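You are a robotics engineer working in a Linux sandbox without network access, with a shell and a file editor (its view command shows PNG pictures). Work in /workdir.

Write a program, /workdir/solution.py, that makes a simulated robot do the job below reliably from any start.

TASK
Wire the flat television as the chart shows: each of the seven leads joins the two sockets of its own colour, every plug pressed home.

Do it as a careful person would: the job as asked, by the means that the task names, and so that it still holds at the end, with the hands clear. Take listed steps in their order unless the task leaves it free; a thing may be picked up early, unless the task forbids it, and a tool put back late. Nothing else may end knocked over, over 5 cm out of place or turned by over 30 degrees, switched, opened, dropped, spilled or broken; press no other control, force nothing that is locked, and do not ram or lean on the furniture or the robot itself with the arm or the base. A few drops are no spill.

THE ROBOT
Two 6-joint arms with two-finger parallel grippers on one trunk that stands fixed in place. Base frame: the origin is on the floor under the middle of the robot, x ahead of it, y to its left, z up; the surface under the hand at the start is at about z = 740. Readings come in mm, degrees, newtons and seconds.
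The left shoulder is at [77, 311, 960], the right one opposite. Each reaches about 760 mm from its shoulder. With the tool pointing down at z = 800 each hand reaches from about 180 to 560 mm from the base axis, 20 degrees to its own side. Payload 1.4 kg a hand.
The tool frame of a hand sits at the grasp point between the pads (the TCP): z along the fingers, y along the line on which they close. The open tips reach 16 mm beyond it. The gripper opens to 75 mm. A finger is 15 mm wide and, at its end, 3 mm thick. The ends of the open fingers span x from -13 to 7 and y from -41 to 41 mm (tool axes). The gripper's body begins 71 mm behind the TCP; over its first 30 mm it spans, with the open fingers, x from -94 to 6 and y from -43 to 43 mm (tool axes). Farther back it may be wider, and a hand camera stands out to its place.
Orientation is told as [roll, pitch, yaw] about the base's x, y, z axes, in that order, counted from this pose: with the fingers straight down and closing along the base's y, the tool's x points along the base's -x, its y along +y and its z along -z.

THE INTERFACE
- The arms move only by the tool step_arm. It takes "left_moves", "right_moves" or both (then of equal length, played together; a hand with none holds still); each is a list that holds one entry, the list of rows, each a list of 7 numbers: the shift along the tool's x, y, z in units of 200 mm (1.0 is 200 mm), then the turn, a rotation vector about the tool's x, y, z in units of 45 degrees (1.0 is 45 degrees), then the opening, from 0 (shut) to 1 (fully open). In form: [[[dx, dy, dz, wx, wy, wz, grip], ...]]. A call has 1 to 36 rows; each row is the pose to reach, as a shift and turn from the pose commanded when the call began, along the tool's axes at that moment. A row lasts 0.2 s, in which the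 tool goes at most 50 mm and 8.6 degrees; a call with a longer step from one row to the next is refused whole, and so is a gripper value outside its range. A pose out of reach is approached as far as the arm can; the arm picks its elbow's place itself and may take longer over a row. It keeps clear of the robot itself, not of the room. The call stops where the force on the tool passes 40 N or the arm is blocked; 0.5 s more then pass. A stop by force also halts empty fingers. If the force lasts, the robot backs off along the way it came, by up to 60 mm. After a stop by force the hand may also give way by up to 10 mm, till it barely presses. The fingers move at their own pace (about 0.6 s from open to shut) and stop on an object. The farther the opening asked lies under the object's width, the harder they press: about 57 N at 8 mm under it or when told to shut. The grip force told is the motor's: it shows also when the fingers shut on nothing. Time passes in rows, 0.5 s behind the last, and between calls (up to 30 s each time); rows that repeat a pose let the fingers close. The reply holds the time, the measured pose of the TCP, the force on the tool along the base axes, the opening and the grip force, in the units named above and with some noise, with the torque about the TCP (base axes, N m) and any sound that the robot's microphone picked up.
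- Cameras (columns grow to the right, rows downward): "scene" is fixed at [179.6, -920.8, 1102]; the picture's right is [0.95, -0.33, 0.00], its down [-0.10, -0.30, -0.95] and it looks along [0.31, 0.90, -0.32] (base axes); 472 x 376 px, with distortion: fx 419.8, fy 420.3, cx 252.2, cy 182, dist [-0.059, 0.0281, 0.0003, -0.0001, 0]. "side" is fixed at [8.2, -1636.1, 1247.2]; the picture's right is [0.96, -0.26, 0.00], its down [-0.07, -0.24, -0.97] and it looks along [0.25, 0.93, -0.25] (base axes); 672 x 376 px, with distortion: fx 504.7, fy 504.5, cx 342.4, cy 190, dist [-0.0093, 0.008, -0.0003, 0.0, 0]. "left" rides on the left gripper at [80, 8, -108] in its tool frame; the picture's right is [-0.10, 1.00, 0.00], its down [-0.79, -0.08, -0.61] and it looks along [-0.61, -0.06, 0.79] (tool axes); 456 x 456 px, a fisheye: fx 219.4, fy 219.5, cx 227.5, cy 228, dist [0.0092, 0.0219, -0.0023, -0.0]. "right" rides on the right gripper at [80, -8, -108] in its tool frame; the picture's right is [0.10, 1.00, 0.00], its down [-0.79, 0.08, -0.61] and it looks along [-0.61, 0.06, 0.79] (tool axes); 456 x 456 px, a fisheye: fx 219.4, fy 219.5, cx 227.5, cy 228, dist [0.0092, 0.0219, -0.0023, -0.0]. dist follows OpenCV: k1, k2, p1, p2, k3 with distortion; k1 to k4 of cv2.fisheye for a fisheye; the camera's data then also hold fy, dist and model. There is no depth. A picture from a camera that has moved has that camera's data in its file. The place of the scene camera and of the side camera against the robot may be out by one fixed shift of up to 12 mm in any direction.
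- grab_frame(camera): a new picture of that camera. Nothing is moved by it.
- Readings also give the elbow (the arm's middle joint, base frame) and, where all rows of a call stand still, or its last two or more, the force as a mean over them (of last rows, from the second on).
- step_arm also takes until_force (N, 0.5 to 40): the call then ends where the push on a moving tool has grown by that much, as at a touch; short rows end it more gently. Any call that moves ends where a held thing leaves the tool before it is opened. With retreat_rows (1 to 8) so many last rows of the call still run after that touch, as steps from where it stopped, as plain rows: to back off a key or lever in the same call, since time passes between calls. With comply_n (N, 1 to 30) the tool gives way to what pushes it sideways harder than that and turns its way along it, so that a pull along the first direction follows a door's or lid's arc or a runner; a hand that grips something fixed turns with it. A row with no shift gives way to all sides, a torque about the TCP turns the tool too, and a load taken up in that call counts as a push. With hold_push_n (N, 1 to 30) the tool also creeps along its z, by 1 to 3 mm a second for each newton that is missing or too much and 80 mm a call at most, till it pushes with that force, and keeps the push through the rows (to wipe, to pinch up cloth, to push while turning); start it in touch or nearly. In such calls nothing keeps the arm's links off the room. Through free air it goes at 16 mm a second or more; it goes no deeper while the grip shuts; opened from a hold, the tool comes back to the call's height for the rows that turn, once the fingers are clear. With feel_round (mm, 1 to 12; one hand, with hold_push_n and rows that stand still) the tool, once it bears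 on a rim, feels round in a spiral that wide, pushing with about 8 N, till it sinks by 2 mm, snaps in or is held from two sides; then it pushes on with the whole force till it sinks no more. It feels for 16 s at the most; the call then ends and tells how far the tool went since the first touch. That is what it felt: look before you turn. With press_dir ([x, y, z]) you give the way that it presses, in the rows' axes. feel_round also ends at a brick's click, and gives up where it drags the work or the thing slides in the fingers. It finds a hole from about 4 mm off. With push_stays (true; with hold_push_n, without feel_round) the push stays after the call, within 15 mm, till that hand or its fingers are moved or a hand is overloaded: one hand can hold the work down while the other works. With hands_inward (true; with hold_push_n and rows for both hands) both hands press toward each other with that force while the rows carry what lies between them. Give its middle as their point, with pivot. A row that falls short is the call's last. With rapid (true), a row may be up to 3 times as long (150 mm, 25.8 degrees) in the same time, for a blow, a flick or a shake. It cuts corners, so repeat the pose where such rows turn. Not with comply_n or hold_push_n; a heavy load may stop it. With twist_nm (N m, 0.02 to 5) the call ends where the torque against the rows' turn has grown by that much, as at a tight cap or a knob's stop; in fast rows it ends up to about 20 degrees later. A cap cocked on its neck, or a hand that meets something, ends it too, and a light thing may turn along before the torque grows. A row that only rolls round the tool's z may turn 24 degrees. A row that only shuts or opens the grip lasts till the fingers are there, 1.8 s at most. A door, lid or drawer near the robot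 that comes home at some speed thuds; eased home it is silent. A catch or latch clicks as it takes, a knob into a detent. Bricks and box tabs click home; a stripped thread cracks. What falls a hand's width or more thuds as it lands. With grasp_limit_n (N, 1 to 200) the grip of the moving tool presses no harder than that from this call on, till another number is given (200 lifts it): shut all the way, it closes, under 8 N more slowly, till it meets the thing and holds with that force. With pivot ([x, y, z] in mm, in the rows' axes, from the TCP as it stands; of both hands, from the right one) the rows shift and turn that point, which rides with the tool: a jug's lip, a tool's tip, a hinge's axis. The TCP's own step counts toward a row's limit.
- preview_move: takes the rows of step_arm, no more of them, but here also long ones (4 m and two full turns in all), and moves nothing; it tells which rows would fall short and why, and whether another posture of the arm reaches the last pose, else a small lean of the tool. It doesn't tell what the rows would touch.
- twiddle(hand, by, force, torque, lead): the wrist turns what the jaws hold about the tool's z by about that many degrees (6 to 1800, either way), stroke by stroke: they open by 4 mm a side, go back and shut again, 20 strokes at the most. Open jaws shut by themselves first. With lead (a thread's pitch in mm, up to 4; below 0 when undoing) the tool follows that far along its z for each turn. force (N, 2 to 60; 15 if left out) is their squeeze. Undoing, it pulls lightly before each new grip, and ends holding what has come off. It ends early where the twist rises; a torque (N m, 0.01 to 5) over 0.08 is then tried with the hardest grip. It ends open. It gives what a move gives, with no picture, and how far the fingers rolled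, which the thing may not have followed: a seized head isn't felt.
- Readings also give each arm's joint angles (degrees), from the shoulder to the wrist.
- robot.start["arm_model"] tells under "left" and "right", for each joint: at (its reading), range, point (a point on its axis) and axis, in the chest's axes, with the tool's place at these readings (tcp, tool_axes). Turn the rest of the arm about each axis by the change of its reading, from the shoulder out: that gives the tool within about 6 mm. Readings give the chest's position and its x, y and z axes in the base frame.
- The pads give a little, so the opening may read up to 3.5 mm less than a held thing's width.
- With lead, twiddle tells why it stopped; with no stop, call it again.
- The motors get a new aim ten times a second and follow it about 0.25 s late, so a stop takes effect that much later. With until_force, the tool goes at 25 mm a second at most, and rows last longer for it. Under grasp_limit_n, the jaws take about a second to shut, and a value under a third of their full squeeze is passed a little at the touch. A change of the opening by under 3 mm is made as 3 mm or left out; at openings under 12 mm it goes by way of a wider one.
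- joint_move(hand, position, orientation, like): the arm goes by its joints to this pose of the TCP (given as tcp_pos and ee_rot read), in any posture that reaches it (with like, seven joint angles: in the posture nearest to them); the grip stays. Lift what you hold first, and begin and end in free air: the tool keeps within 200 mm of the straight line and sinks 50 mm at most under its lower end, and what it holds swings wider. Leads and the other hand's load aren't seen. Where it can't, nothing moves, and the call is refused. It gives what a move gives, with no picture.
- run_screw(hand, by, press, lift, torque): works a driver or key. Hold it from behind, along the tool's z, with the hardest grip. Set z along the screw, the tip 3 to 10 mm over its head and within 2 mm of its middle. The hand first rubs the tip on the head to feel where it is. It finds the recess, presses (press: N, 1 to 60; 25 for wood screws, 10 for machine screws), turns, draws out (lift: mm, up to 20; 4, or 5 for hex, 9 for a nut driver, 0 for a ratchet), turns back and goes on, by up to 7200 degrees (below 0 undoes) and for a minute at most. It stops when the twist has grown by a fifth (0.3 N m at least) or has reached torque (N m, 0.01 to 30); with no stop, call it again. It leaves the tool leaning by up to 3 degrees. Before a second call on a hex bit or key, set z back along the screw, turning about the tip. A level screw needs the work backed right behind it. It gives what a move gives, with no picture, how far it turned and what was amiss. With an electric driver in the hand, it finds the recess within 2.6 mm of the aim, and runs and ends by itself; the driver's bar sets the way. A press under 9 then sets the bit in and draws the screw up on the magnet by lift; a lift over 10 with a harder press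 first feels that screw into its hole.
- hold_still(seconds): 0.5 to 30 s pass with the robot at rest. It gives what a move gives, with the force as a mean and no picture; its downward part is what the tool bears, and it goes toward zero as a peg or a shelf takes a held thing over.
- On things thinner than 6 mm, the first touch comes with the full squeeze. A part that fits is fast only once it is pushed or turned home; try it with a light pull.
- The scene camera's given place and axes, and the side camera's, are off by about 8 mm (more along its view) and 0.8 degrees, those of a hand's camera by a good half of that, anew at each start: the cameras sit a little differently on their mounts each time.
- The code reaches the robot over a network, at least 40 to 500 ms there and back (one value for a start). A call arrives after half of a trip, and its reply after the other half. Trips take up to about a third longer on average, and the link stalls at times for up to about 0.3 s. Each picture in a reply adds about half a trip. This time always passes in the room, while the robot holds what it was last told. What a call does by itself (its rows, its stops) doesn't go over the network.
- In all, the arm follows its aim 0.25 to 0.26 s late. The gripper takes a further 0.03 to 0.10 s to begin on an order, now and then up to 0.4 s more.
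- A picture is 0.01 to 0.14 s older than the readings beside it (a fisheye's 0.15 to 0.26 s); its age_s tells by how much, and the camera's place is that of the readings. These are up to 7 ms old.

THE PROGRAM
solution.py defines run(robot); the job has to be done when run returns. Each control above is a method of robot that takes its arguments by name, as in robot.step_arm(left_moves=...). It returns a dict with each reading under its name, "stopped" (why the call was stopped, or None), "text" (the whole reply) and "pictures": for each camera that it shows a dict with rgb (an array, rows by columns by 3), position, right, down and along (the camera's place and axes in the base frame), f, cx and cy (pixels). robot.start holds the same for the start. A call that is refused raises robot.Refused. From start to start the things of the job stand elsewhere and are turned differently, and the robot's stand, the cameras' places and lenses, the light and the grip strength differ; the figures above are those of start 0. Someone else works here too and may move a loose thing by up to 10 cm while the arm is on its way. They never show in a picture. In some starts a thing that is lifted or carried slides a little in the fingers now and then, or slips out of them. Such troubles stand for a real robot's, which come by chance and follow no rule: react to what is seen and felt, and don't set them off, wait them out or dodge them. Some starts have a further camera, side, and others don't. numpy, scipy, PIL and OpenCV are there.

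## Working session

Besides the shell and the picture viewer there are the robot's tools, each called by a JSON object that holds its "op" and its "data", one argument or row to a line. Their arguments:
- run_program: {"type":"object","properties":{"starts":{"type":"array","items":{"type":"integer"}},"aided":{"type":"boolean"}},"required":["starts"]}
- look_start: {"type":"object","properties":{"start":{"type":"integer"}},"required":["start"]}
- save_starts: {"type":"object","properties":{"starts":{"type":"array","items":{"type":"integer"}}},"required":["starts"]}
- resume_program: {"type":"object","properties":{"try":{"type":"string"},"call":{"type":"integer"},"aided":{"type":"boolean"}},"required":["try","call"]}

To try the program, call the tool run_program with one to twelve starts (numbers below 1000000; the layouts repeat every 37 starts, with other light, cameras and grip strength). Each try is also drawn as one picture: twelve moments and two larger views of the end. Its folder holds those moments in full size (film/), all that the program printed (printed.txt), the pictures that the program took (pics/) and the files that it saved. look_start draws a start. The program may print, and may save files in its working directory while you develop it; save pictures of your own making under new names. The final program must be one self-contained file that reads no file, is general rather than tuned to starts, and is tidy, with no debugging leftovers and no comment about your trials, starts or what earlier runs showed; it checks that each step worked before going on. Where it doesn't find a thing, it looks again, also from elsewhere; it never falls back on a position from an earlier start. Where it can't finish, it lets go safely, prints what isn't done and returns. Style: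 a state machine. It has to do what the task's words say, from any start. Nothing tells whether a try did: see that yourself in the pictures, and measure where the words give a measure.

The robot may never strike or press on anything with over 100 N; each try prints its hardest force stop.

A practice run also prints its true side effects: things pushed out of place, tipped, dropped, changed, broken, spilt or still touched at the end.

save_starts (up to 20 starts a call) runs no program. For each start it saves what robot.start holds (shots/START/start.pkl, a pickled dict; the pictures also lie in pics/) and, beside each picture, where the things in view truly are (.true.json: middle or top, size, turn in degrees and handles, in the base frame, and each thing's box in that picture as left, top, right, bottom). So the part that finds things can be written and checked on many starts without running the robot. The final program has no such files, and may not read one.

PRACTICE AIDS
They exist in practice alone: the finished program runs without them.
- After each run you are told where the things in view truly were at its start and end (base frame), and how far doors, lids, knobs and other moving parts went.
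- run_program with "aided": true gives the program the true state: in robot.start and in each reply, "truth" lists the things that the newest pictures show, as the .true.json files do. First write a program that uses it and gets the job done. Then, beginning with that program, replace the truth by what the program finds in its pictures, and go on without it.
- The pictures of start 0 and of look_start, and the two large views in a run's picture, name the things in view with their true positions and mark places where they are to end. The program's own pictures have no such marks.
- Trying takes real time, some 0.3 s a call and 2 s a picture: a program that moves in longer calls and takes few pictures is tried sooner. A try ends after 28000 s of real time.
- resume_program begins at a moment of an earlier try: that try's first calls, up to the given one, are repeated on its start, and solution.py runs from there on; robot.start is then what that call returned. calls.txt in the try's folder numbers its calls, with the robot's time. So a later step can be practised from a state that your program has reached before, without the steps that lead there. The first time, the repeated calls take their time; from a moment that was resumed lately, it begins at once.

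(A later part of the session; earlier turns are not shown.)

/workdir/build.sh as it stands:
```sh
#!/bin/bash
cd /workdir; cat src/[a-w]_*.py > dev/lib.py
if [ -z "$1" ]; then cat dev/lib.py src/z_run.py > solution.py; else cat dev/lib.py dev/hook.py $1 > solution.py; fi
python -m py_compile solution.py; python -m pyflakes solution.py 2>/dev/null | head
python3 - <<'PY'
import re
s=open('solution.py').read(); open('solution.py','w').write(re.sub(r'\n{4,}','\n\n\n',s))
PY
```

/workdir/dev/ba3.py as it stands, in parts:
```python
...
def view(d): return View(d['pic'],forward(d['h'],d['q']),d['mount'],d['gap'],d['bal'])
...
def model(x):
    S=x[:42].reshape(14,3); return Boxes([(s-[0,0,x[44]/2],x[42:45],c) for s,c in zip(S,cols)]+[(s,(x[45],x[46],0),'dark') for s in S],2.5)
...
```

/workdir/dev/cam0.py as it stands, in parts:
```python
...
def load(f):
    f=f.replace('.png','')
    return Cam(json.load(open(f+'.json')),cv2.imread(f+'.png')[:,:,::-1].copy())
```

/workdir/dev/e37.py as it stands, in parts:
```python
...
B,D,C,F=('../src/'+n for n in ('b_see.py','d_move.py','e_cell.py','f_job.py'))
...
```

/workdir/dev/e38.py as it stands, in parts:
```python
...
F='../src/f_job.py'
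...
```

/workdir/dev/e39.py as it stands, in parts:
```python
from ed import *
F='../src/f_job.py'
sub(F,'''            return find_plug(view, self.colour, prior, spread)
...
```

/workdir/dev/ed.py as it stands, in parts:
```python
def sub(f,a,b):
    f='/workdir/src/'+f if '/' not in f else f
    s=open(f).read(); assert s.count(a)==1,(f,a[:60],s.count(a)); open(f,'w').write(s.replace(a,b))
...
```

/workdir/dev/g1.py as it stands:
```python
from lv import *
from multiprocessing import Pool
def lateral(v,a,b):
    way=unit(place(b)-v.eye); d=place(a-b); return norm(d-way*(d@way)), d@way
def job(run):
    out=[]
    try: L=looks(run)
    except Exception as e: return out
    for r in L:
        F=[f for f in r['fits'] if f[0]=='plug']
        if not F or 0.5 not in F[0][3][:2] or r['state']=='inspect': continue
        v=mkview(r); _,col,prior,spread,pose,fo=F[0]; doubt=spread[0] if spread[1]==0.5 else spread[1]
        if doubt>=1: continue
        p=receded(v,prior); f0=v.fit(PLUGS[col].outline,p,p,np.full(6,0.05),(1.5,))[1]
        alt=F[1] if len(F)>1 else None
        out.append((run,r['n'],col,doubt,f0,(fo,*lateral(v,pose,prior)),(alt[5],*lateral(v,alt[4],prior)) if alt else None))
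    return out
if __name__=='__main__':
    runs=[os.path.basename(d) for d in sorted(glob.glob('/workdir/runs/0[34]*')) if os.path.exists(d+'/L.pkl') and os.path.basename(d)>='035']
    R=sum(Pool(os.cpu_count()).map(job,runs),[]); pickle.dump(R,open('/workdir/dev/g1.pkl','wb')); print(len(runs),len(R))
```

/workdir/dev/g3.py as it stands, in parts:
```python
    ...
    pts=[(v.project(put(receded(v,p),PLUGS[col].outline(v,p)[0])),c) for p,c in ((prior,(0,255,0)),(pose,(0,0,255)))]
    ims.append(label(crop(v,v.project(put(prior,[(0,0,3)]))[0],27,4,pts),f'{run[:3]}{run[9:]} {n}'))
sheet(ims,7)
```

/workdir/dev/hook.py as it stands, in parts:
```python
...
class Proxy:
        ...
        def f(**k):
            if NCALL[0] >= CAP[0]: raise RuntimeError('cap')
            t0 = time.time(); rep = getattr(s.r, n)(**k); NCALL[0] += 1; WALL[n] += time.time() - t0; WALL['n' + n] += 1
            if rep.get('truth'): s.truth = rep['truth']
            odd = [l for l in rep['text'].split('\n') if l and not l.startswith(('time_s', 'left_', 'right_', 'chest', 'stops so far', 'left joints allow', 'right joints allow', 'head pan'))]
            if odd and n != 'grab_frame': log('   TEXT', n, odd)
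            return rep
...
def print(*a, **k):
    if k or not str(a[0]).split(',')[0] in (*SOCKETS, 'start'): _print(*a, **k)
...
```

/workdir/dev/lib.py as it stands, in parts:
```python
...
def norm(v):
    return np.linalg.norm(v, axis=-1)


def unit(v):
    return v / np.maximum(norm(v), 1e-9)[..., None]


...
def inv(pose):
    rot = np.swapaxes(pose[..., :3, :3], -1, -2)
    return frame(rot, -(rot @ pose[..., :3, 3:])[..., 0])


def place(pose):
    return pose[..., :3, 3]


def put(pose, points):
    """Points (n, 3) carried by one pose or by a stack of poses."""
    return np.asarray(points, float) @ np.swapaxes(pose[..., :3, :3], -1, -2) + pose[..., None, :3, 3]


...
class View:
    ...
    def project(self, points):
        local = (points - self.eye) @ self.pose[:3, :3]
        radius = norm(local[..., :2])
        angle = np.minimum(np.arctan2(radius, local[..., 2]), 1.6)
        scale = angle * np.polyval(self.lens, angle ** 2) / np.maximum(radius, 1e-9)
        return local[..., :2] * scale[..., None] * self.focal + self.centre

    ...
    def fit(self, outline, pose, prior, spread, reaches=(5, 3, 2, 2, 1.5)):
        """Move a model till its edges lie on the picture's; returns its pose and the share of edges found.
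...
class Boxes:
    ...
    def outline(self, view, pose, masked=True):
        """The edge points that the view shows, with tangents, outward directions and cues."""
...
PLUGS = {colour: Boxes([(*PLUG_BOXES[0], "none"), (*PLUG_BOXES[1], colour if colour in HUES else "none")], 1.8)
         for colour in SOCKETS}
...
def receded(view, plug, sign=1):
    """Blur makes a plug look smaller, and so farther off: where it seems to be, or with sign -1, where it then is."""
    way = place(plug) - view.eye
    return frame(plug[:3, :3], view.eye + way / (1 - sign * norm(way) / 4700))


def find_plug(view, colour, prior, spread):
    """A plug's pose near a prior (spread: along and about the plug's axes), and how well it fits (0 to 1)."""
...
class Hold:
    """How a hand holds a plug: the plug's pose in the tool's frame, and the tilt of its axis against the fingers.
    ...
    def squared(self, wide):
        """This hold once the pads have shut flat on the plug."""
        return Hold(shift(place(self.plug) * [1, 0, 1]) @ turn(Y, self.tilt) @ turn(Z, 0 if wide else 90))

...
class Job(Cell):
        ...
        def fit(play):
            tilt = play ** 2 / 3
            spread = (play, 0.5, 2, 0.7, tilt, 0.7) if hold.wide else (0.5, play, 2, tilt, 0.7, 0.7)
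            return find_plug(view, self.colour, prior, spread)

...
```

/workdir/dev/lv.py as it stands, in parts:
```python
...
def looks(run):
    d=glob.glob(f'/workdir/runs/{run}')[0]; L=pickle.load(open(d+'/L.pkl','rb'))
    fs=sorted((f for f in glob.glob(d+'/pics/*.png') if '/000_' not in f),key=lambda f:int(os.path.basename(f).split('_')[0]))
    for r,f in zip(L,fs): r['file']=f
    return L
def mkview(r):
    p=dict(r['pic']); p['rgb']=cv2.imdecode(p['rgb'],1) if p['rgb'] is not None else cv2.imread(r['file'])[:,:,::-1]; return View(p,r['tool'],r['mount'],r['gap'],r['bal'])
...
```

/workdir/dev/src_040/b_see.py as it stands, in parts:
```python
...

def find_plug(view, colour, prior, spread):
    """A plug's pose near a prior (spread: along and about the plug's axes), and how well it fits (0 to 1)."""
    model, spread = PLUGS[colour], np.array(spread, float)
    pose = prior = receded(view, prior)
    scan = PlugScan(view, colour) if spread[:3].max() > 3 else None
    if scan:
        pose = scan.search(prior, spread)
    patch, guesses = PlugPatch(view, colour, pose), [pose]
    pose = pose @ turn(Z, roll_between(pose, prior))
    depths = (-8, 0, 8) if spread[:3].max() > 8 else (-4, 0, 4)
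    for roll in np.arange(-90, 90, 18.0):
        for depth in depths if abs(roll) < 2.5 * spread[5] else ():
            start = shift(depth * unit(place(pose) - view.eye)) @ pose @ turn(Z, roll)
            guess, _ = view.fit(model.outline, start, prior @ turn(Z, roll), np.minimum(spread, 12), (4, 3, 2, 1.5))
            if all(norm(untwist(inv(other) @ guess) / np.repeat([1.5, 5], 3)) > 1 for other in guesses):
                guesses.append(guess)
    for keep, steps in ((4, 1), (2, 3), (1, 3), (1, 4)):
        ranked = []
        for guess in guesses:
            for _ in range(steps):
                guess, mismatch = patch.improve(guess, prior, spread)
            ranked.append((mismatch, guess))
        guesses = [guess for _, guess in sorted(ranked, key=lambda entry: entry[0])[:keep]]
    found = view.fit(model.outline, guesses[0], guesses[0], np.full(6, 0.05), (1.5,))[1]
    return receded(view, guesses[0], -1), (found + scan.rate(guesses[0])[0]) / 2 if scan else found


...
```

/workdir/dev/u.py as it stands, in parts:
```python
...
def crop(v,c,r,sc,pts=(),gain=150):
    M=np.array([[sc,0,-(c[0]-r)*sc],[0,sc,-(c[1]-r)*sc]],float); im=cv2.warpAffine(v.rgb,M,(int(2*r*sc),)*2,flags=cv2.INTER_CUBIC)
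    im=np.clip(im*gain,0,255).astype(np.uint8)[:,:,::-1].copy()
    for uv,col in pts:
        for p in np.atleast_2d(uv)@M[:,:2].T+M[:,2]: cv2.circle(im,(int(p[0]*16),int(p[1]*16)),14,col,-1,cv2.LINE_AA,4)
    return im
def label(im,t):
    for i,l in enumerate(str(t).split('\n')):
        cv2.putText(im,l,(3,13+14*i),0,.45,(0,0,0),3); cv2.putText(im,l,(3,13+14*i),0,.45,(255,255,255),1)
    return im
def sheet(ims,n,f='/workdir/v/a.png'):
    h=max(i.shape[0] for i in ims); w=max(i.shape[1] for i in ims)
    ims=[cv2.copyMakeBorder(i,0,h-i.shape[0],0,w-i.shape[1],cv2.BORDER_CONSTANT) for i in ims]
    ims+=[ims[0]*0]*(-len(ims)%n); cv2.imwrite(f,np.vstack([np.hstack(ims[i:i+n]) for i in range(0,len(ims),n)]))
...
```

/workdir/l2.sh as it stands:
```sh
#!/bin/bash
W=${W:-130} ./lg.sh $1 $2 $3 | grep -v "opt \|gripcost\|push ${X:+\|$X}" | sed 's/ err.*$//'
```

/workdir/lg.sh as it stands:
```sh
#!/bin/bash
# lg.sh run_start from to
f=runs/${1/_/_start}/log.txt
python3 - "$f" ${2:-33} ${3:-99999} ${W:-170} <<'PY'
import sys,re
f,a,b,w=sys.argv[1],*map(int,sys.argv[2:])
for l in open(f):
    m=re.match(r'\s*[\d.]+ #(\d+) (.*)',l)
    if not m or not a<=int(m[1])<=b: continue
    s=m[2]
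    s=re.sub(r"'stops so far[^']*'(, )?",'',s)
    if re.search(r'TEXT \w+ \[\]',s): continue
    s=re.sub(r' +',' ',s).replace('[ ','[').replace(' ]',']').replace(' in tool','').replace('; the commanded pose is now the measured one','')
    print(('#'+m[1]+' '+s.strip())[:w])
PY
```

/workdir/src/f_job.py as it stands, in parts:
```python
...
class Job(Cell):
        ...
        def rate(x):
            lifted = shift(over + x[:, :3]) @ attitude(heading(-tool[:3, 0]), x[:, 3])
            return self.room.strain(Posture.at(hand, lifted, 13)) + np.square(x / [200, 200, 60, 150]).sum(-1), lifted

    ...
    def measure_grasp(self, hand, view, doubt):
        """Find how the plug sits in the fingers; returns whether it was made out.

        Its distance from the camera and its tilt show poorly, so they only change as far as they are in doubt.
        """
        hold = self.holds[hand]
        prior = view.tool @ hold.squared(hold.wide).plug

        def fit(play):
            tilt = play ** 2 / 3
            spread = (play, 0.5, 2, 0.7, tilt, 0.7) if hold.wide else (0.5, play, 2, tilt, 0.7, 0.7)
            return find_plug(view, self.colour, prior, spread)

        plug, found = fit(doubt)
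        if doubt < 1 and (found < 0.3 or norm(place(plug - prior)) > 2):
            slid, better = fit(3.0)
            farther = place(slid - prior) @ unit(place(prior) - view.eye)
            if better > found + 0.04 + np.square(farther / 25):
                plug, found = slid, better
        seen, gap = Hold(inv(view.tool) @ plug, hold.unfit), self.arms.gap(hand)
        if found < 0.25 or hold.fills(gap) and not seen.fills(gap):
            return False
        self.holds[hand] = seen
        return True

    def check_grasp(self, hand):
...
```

View /workdir/v/a.png

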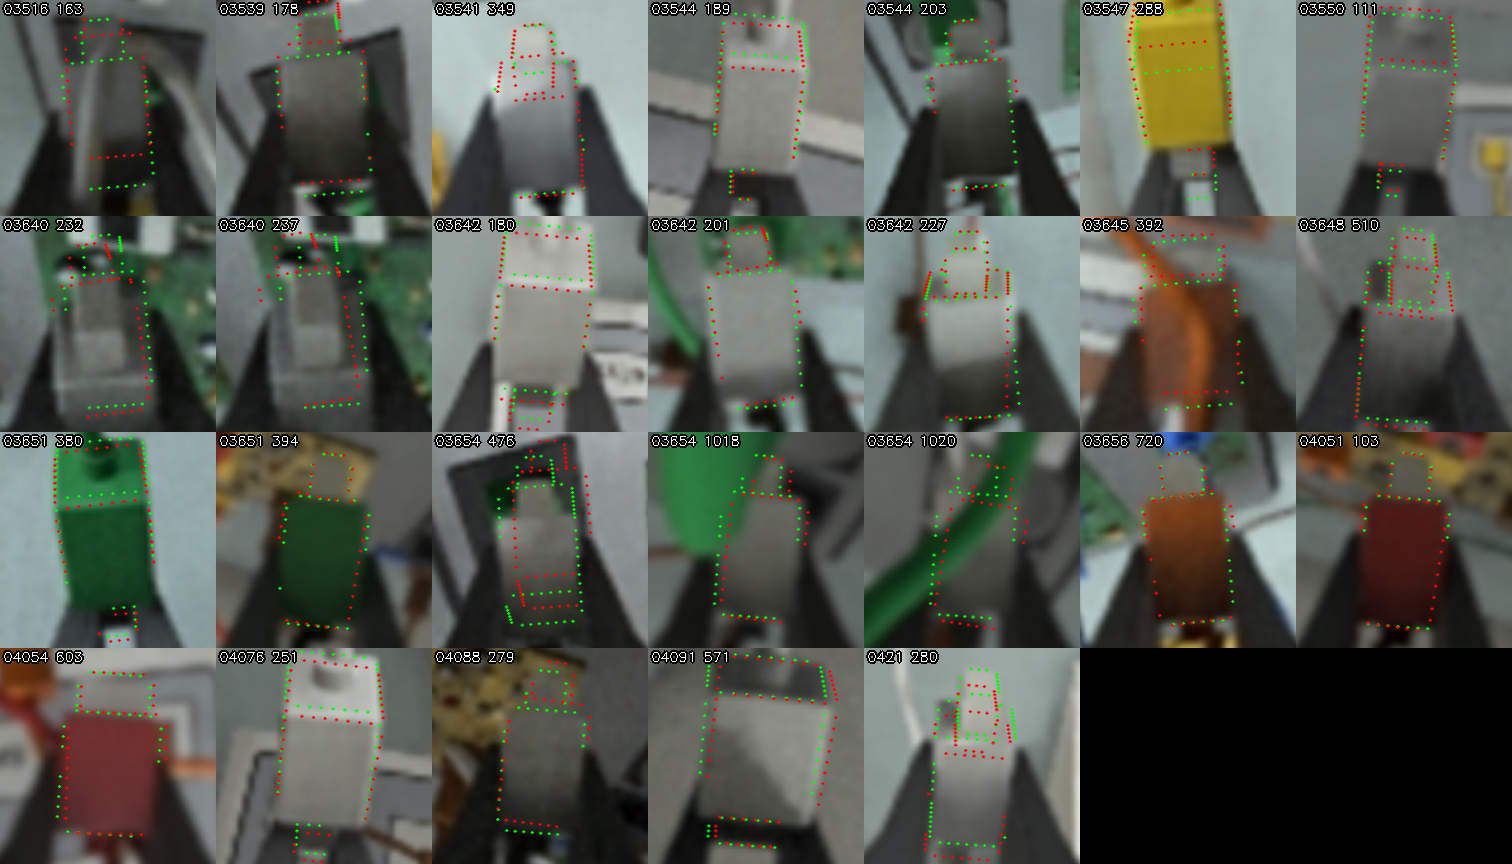

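```bash
cd /workdir/dev && cat > g4.py <<'E'
from lv import *
from g1 import lateral
from multiprocessing import Pool
def share(v,col,p):
    p=receded(v,p); return v.fit(PLUGS[col].outline,p,p,np.full(6,0.05),(1.5,))[1]
def job(a):
    run,ns=a; L=looks(run); out=[]
    for r in L:
        if r['n'] not in ns: continue
        v=mkview(r); F=[f for f in r['fits'] if f[0]=='plug']; _,col,prior,spread,pose,fo=F[0]
        wide=spread[1]==0.5; f0=share(v,col,prior); base,fb=(prior,f0) if f0>fo+.1-.05*min(lateral(v,pose,prior)[0],3) else (pose,fo)
        res=[]
        for along in (2,4):
            p,_=find_plug(v,col,prior,(3,.5,along,.7,3,.7) if wide else (.5,3,along,3,.7,.7)); res.append((p,share(v,col,p),*lateral(v,p,prior)))
        out.append((run,r['n'],col,base,fb,res))
    return out
if __name__=='__main__':
    R=pickle.load(open('g1.pkl','rb')); todo={}
    for run,n,col,doubt,f0,a,b in R:
        if max(f0,a[0])<0.5: todo.setdefault(run,[]).append(n)
    O=sum(Pool(2).map(job,list(todo.items())),[]); pickle.dump(O,open('g4.pkl','wb')); print(len(O))
    ims=[]; C={}
    for run,n,col,base,fb,res in O:
        win=[f>fb+.04+(far/25)**2 for p,f,lat,far in res]
        if any(win):
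            print(run[:3]+run[9:].rjust(3,'_'),n,col[:3],'%.2f'%fb,*['| %.2f %.1f %.1f %s'%(*x[1:],'*'*w) for x,w in zip(res,win)])
            if win[1]:
                if run not in C: C[run]=looks(run)
                r=[r for r in C[run] if r['n']==n][0]; v=mkview(r)
                pts=[(v.project(put(receded(v,p),PLUGS[col].outline(v,p)[0])),c) for p,c in ((base,(0,255,0)),(res[1][0],(0,0,255)))]
                ims.append(label(crop(v,v.project(put(base,[(0,0,3)]))[0],30,3.5,pts),f'{run[:3]}{run[9:]} {n}\n{fb:.2f} {res[1][1]:.2f}'))
    sheet(ims,7)
E
python g4.py
```

```text
74Traceback (most recent call last):
  File "/workdir/dev/g4.py", line 26, in <module>
    print(run[:3]+run[9:].rjust(3,'_'),n,col[:3],'%.2f'%fb,*['| %.2f %.1f %.1f %s'%(*x[1:],'*'*w) for x,w in zip(res,win)])
                                                                                           ~~~^~
TypeError: can't multiply sequence by non-int of type 'numpy.bool'
```

View /workdir/v/a.png

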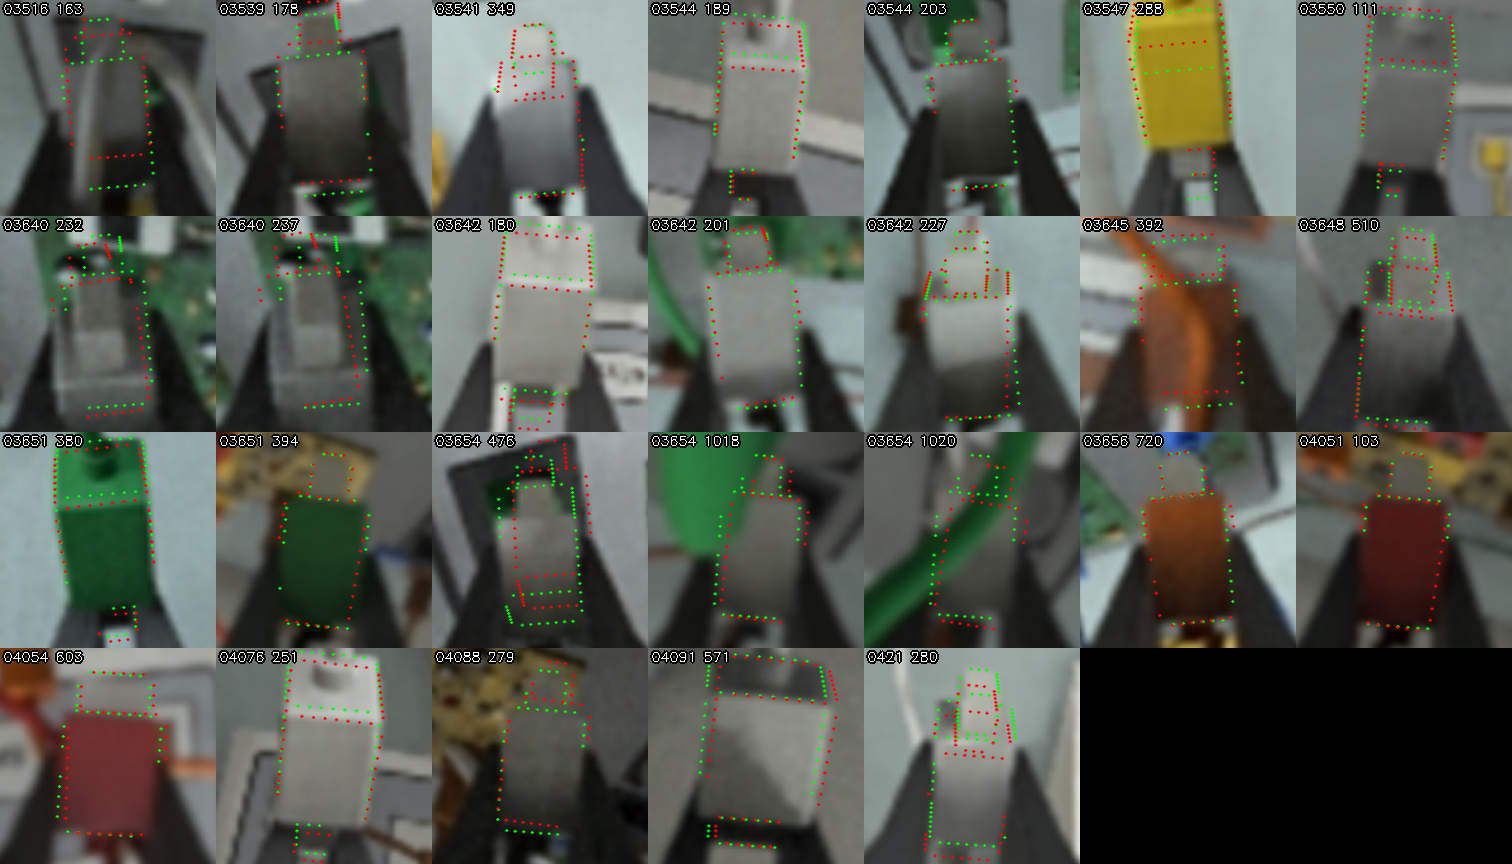

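```bash
cd /workdir/dev && sed -i "s/'\*'\*w)/'*'*bool(w))/" g4.py && python g4.py
```

```text
74
035_16 166 whi 0.39 | 0.16 1.9 13.0  | 0.78 4.8 -10.3 *
035_16 200 whi 0.36 | 0.50 1.3 -2.9 * | 0.38 1.1 0.4 
035_38 88 red 0.49 | 0.61 0.4 -6.9 * | 0.68 0.4 -7.4 *
035_38 174 bro 0.48 | 0.73 0.2 4.0 * | 0.73 0.2 4.0 *
035_38 181 bro 0.44 | 0.53 0.4 1.8 * | 0.54 0.4 1.8 *
035_41 364 whi 0.43 | 0.36 1.7 2.3  | 0.88 2.2 -2.7 *
035_41 426 whi 0.48 | 0.75 0.3 -1.4 * | 0.75 0.3 -1.4 *
036_42 262 whi 0.44 | 0.49 0.7 0.5 * | 0.49 0.7 0.5 *
036_42 753 bro 0.49 | 0.59 0.5 -2.7 * | 0.59 0.5 -2.8 *
036_45 470 whi 0.47 | 0.59 0.6 5.6 * | 0.59 0.6 5.6 *
036_45 566 yel 0.46 | 0.54 1.5 3.6 * | 0.50 1.5 3.6 
036_45 826 red 0.46 | 0.63 0.6 -3.9 * | 0.63 0.6 -3.7 *
036_45 838 red 0.38 | 0.66 0.1 -1.1 * | 0.66 0.1 -0.9 *
036_45 841 red 0.41 | 0.66 0.3 -1.5 * | 0.66 0.3 -1.5 *
036_48 573 whi 0.43 | 0.62 0.9 8.2 * | 0.41 9.0 15.2 
036_51 218 whi 0.32 | 0.38 0.4 0.5 * | 0.41 4.5 6.1 
036_53 242 red 0.45 | 0.51 0.7 -0.7 * | 0.51 0.7 -0.7 *
036_53 404 blu 0.45 | 0.79 0.6 6.2 * | 0.78 0.6 5.9 *
036_53 423 blu 0.41 | 0.56 0.5 2.9 * | 0.59 0.8 4.5 *
036_54 546 whi 0.28 | 0.17 0.6 4.8  | 0.56 5.2 -3.9 *
036_54 1023 whi 0.29 | 0.24 1.0 14.1  | 0.51 5.5 1.3 *
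036_54 1069 whi 0.35 | 0.50 4.6 -2.5 * | 0.49 6.2 5.5 *
036_56 142 whi 0.35 | 0.43 3.4 -1.4 * | 0.51 4.1 -0.1 *
036_56 184 whi 0.42 | 0.55 3.0 2.6 * | 0.56 4.1 1.2 *
040_45 344 ora 0.41 | 0.58 0.3 -3.5 * | 0.58 0.3 -3.5 *
040_45 379 ora 0.31 | 0.69 0.3 -1.8 * | 0.68 0.8 -5.5 *
040_45 416 ora 0.30 | 0.63 0.5 -1.5 * | 0.69 0.5 -2.8 *
040_45 419 ora 0.46 | 0.61 0.8 0.4 * | 0.61 0.7 -0.4 *
040_45 423 ora 0.39 | 0.45 1.0 -3.4 * | 0.43 1.0 -2.7 
040_45 444 ora 0.39 | 0.62 0.7 -1.9 * | 0.69 0.5 -4.4 *
040_45 452 ora 0.40 | 0.49 1.0 -5.9  | 0.74 0.8 -4.1 *
040_45 472 ora 0.43 | 0.59 0.4 -1.1 * | 0.59 0.4 -1.3 *
040_45 561 whi 0.49 | 0.39 0.7 12.0  | 0.57 2.7 1.9 *
040_51 283 whi 0.49 | 0.62 0.3 3.4 * | 0.62 0.3 3.4 *
040_51 287 whi 0.49 | 0.69 0.1 0.8 * | 0.68 0.1 0.5 *
040_88 281 whi 0.36 | 0.61 1.4 -2.0 * | 0.34 4.5 3.4 
040_93 208 whi 0.44 | 0.76 0.7 -10.6 * | 0.80 0.7 -10.6 *
040_93 210 whi 0.48 | 0.62 0.3 -7.7 * | 0.62 0.4 -7.0 *
042__1 320 whi 0.44 | 0.67 0.3 -6.2 * | 0.67 0.3 -6.3 *
042__1 349 whi 0.36 | 0.26 3.6 12.7  | 0.67 3.4 0.9 *
042__1 362 whi 0.25 | 0.15 1.3 9.1  | 0.49 7.7 3.7 *
042__1 365 whi 0.36 | 0.34 1.2 17.0  | 0.74 7.1 3.3 *
042__1 382 whi 0.42 | 0.36 0.7 14.0  | 0.71 6.9 3.6 *
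042__1 399 whi 0.49 | 0.40 1.4 12.8  | 0.82 5.3 -1.8 *
042__1 416 whi 0.45 | 0.29 0.2 8.7  | 0.67 6.6 -1.6 *
```

View /workdir/v/a.png

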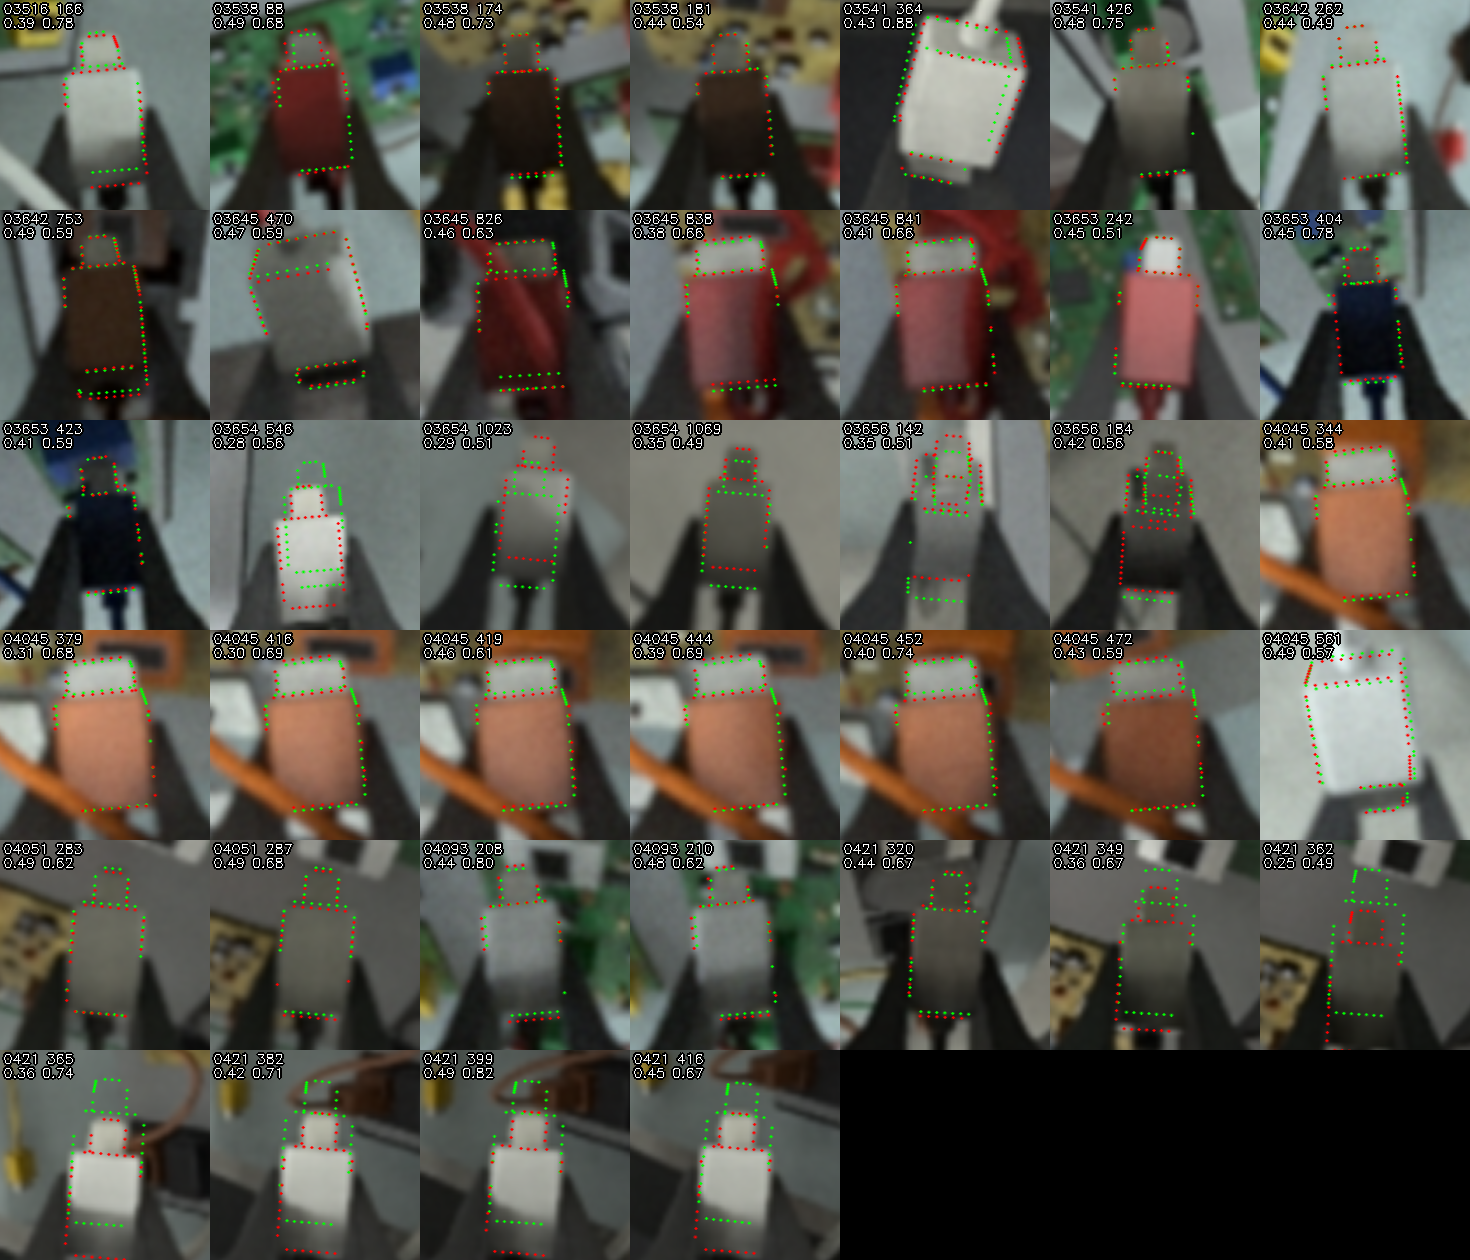

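```bash
cd /workdir/dev && python - <<'E'
import pickle
R=pickle.load(open('g1.pkl','rb'))
A=[(r[0][:3]+r[0][9:],r[1],round(r[5][0],2),round(r[6][0],2),round(r[6][2],1)) for r in R if r[6] and .04<r[6][0]-r[5][0]-(r[6][2]/25)**2<.08]
print(sum(bool(r[6]) for r in R), sum(bool(r[6]) and r[6][0]-r[5][0]-(r[6][2]/25)**2>.04 for r in R), len(A))
from ed import sub
sub('../src/b_see.py', """def find_plug(view, colour, prior, spread):
""", '''def edge_share(view, colour, plug):
    """The share of a plug's edges that a picture shows at this pose."""
    pose = receded(view, plug)
    return view.fit(PLUGS[colour].outline, pose, pose, np.full(6, 0.05), (1.5,))[1]


def find_plug(view, colour, prior, spread):
''')
sub('../src/b_see.py', """    found = view.fit(model.outline, guesses[0], guesses[0], np.full(6, 0.05), (1.5,))[1]
    return receded(view, guesses[0], -1), (found + scan.rate(guesses[0])[0]) / 2 if scan else found
""", """    plug = receded(view, guesses[0], -1)
    found = edge_share(view, colour, plug)
    return plug, (found + scan.rate(guesses[0])[0]) / 2 if scan else found
""")
s=open('../src/f_job.py').read()
a=s.index('        hold = self.holds[hand]\n        prior = view.tool'); b=s.index('        seen, gap = Hold(inv(view.tool)')
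s=s[:a]+'''        hold = self.holds[hand]
        prior = view.tool @ hold.squared(hold.wide).plug

        def fit(play, along):
            tilt = play ** 2 / 3
            spread = (play, 0.5, along, 0.7, tilt, 0.7) if hold.wide else (0.5, play, along, tilt, 0.7, 0.7)
            plug, _ = find_plug(view, self.colour, prior, spread)
            return plug, edge_share(view, self.colour, plug)

        plug, found = fit(doubt, 2)
        moved, unmoved = norm(place(plug - prior)), edge_share(view, self.colour, prior)
        if unmoved > found + 0.1 - 0.05 * min(moved, 3):
            plug, found = prior, unmoved
        for along in (2, 4):
            if found < 0.45 or moved > 2 and along == 2 and doubt < 1:
                slid, better = fit(3.0, along)
                farther = place(slid - prior) @ unit(place(prior) - view.eye)
                if better > found + 0.06 + np.square(farther / 25):
                    plug, found = slid, better
'''+s[b:]
s=s.replace('''        Its distance from the camera and its tilt show poorly, so they only change as far as they are in doubt.
''','''        Its distance from the camera and its tilt show poorly, so they only change as far as they are in doubt.  A new
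        pose has to fit better than the old one, since shadows and cables can mislead the fit.
''')
open('../src/f_job.py','w').write(s)
E
```

```text
406 79 34
```

```bash
cd /workdir/dev && python - <<'E'
from ed import sub
sub('../src/f_job.py','''        for along in (2, 4):
            if found < 0.45 or moved > 2 and along == 2 and doubt < 1:
                slid, better = fit(3.0, along)
                farther = place(slid - prior) @ unit(place(prior) - view.eye)
                if better > found + 0.06 + np.square(farther / 25):
                    plug, found = slid, better
''','''        if found < 0.45 or moved > 2:
            for slid, better in (fit(3.0, along) for along in (2, 4)):
                better -= 0.06 + np.square(place(slid - prior) @ unit(place(prior) - view.eye) / 25)
                if better > found:
                    plug, found = slid, better
''')
E
cd .. && ./build.sh dev/x5.py && X="plug [lr]\|tip \|offer\|lower\|tv " ./l2.sh 042_2 656 730 | grep -v "TEXT" | head -60; R=228 S=350 N=4 python dev/lv.py 042_2:684-711
```

```text
#656 rise lag [5.2 5.1]
#656 UNPLUG white left ('left', ('white', 1), -90, False) {}
#664 grip left 0 gap 12.0 z [382.1 -35.9 799.5]
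#670 TAKE_HANGING white right 52 ('right', ('white', 0), 90, False) {'left': (53, 5, 'n')}
#683 SETBACK the fingers do not get round the plug
#683 RECOVER white right {'left': (53, 5, 'n')}
#684 TAKE_HANGING white right 64 ('left', ('white', 1), -90, False) {'left': (53, 5, 'n')}
#689 SETBACK the hanging plug is not to be seen
#689 RECOVER white right {'left': (53, 5, 'n')}
#690 TAKE_HANGING white right 64 ('left', ('white', 1), -90, False) {'left': (53, 5, 'n')}
#705 SETBACK the fingers do not get round the plug
#705 RECOVER white right {'left': (53, 5, 'n')}
#706 TAKE_HANGING white right 64 ('left', ('white', 1), -90, False) {'left': (53, 5, 'n')}
#711 SETBACK the hanging plug is not to be seen
#711 RECOVER white right {'left': (53, 5, 'n')}
#712 LAY_DOWN white right ('left', ('white', 1), -90, False) {'left': (53, 5, 'n')}
#715 grip left 26 gap 26.1 z [368.5 300.1 771.1]
#716 FETCH white right ('right', ('white', 0), 90, False) {}
#718 lead white 0.42 [305.2 297.6 744.] [320.8 71.6 744.]
#718 lead white 0.94 [561.6 -5.5 744.] [540.6 76.7 744.]
#720 lead white 0.34 [559.9 -39.4 744.] [522.2 183.2 744.]
#720 lead white 0.74 [559.9 -39.4 744.] [509.3 26.4 744.]
#722 lead white 0.6 [307.8 299.7 744.] [303.4 62.5 744.]
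#726 lead white 0.58 [306.2 295.3 744.] [301.3 59.6 744.]
#726 pick left 1.35 [310. 317. 756.] -90 False
#726 pick right 8.37 [307. 294. 760.] -50 False
#729 lead white 0.49 [309.7 313.2 744.] [303.7 223.6 744.]
#729 pick left 1.58 [306. 298. 762.] 76 False
```

View /workdir/v/a.png

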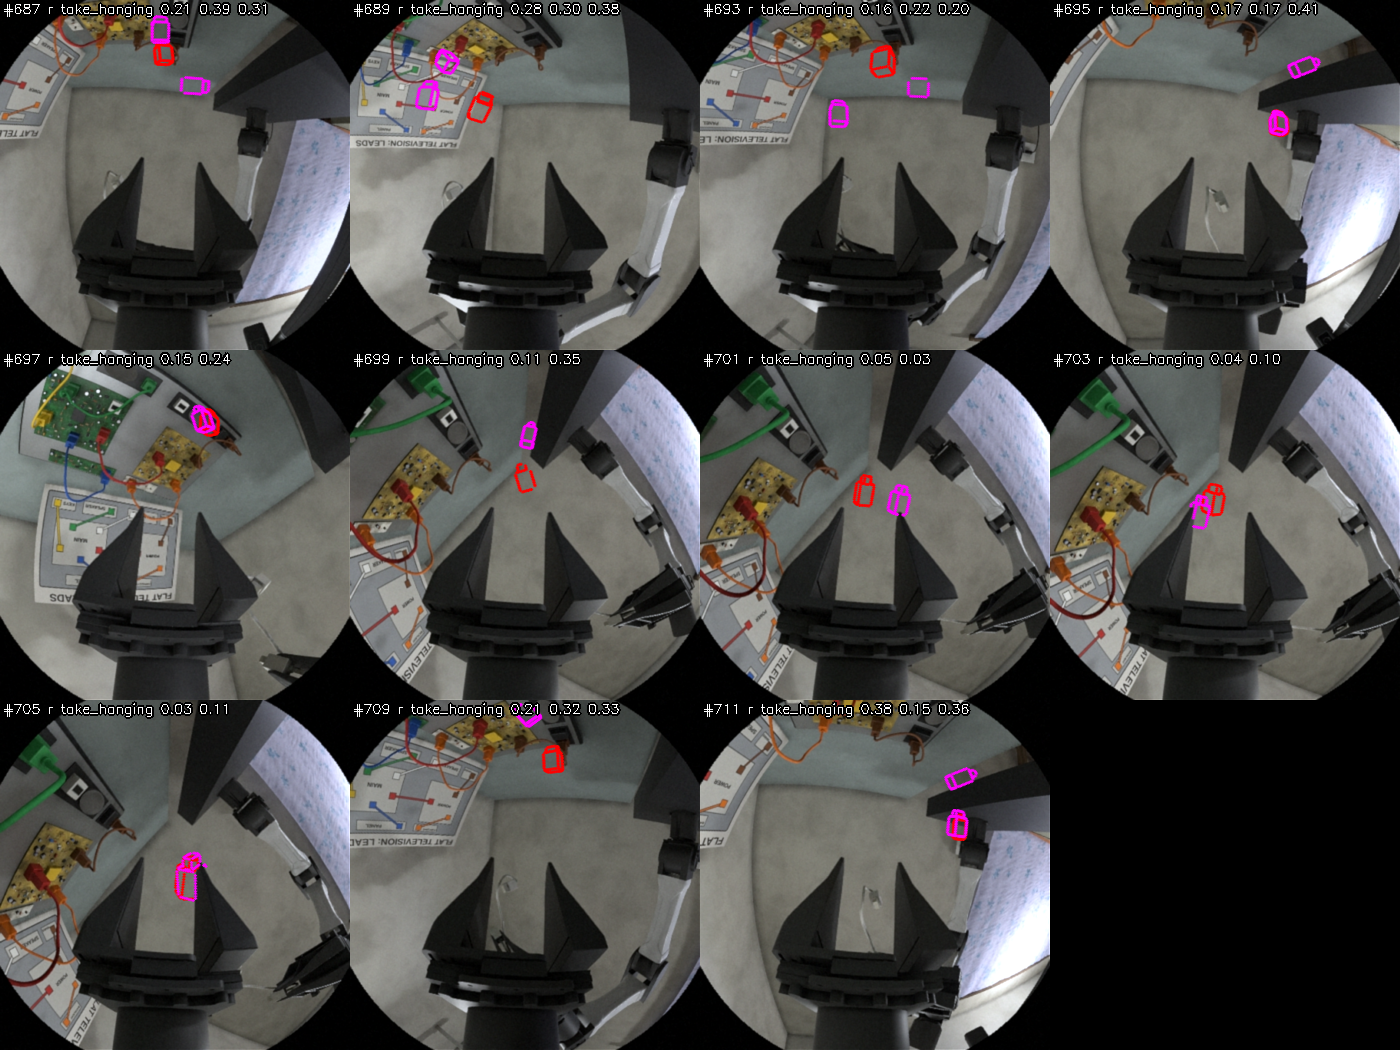

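```bash
cd /workdir && X="tip \|offer\|lower\|tv " ./l2.sh 042_1 527 565 | grep -v "TEXT" | head -40; R=228 S=450 N=3 python dev/lv.py 042_1:528-535,544-547,549-553
```

```text
#527 FETCH green right ('right', ('green', 0), 90, False) {}
#529 lead green 0.36 [472. 80. 744.] [297.5 2. 744.]
#529 lead green 0.82 [284.3 -27.1 770.5] [421.3 56.3 770.5]
#529 pick left 3.04 [285. -26. 786.] -70 False
#529 pick right 2.54 [284. -27. 785.] 98 False
#532 lead green 0.95 [284.4 -14.3 770.5] [307.2 73.7 770.5]
#532 plug r 0.71 [6.5 5.1 63.8] 96 -44 d [3.6 2.1 9.7 4.7 2.2 46.4]
#532 pick right 2.43 [286. -23. 785.] 98 False
#534 plug r 0.75 [6.4 2.5 35.7] 94 -45 d [1.4 1.4 0.4 1.1 -1.2 -1.]
#536 plug r 0.76 [4.1 0.3 21.4] 93 -43 d [1.6 1.9 0.9 0.1 -0.3 1.3]
#538 plug r 0.70 [1.8 0.8 9.4] 94 -44 d [-0. 0.4 0. -1.5 1.1 -0.7]
#539 grip right 0 gap 19.1 z [285.6 -21.8 783.9]
#540 grip right 26.0 gap 26.1 z [285.5 -21.8 783.8]
#541 SETBACK the plug is not well between the fingers
#541 RECOVER green right {}
#542 rise lag [8.7 7.8]
#542 FETCH green right ('right', ('green', 0), 90, False) {}
#544 lead green 0.48 [473.1 82. 744.] [304.6 -5. 744.]
#544 lead green 0.88 [433.9 48.5 770.5] [294.7 -20.1 770.5]
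#544 pick left 2.95 [446. 38. 785.] -80 False
#544 pick right 3.05 [446. 38. 785.] -80 False
#544 pick left 3.84 [295. -19. 786.] -70 False
#544 pick right 3.04 [294. -22. 785.] 109 False
#547 lead green 0.97 [427.3 51.7 770.5] [359.4 108.6 770.5]
#547 plug l 0.74 [33.6 -1.9 54.1] -102 -65 d [0.5 8.1 -3.5 -21.5 11.3 27.8]
#547 SETBACK the plug is out of reach
#547 RECOVER green right {}
#547 FETCH green right ('right', ('green', 0), 90, False) {}
#549 lead green 0.46 [472.9 82.9 744.] [301.7 -3.7 744.]
#549 lead green 0.76 [444.8 78.6 770.5] [291.6 -28.3 770.5]
#549 pick left 3.90 [292. -27. 786.] -70 False
#549 pick right 3.30 [291. -32. 785.] 120 False
#552 lead green 0.95 [286. -13.9 770.5] [310.3 73.5 770.5]
#552 plug r 0.65 [5.1 7.7 61.3] 117 -44 d [4.1 0.6 9.6 5.5 4.3 46.]
#552 pick right 2.84 [287. -23. 785.] 98 False
#554 plug r 0.73 [3.6 0.8 31.5] 95 -43 d [2.1 3.8 2.3 0.2 1.2 0.6]
#556 plug r 0.75 [5.4 0.8 19.5] 93 -43 d [2.7 2.8 2.2 1.8 -1.8 0.6]
#558 plug r 0.76 [2.4 0.5 10.2] 95 -41 d [0.3 0.7 0.6 -1.6 1.6 1.]
#559 grip right 0 gap 19.3 z [285.2 -22. 785.4]
#560 grip right 26.0 gap 26.2 z [285.1 -22.1 785.1]
```

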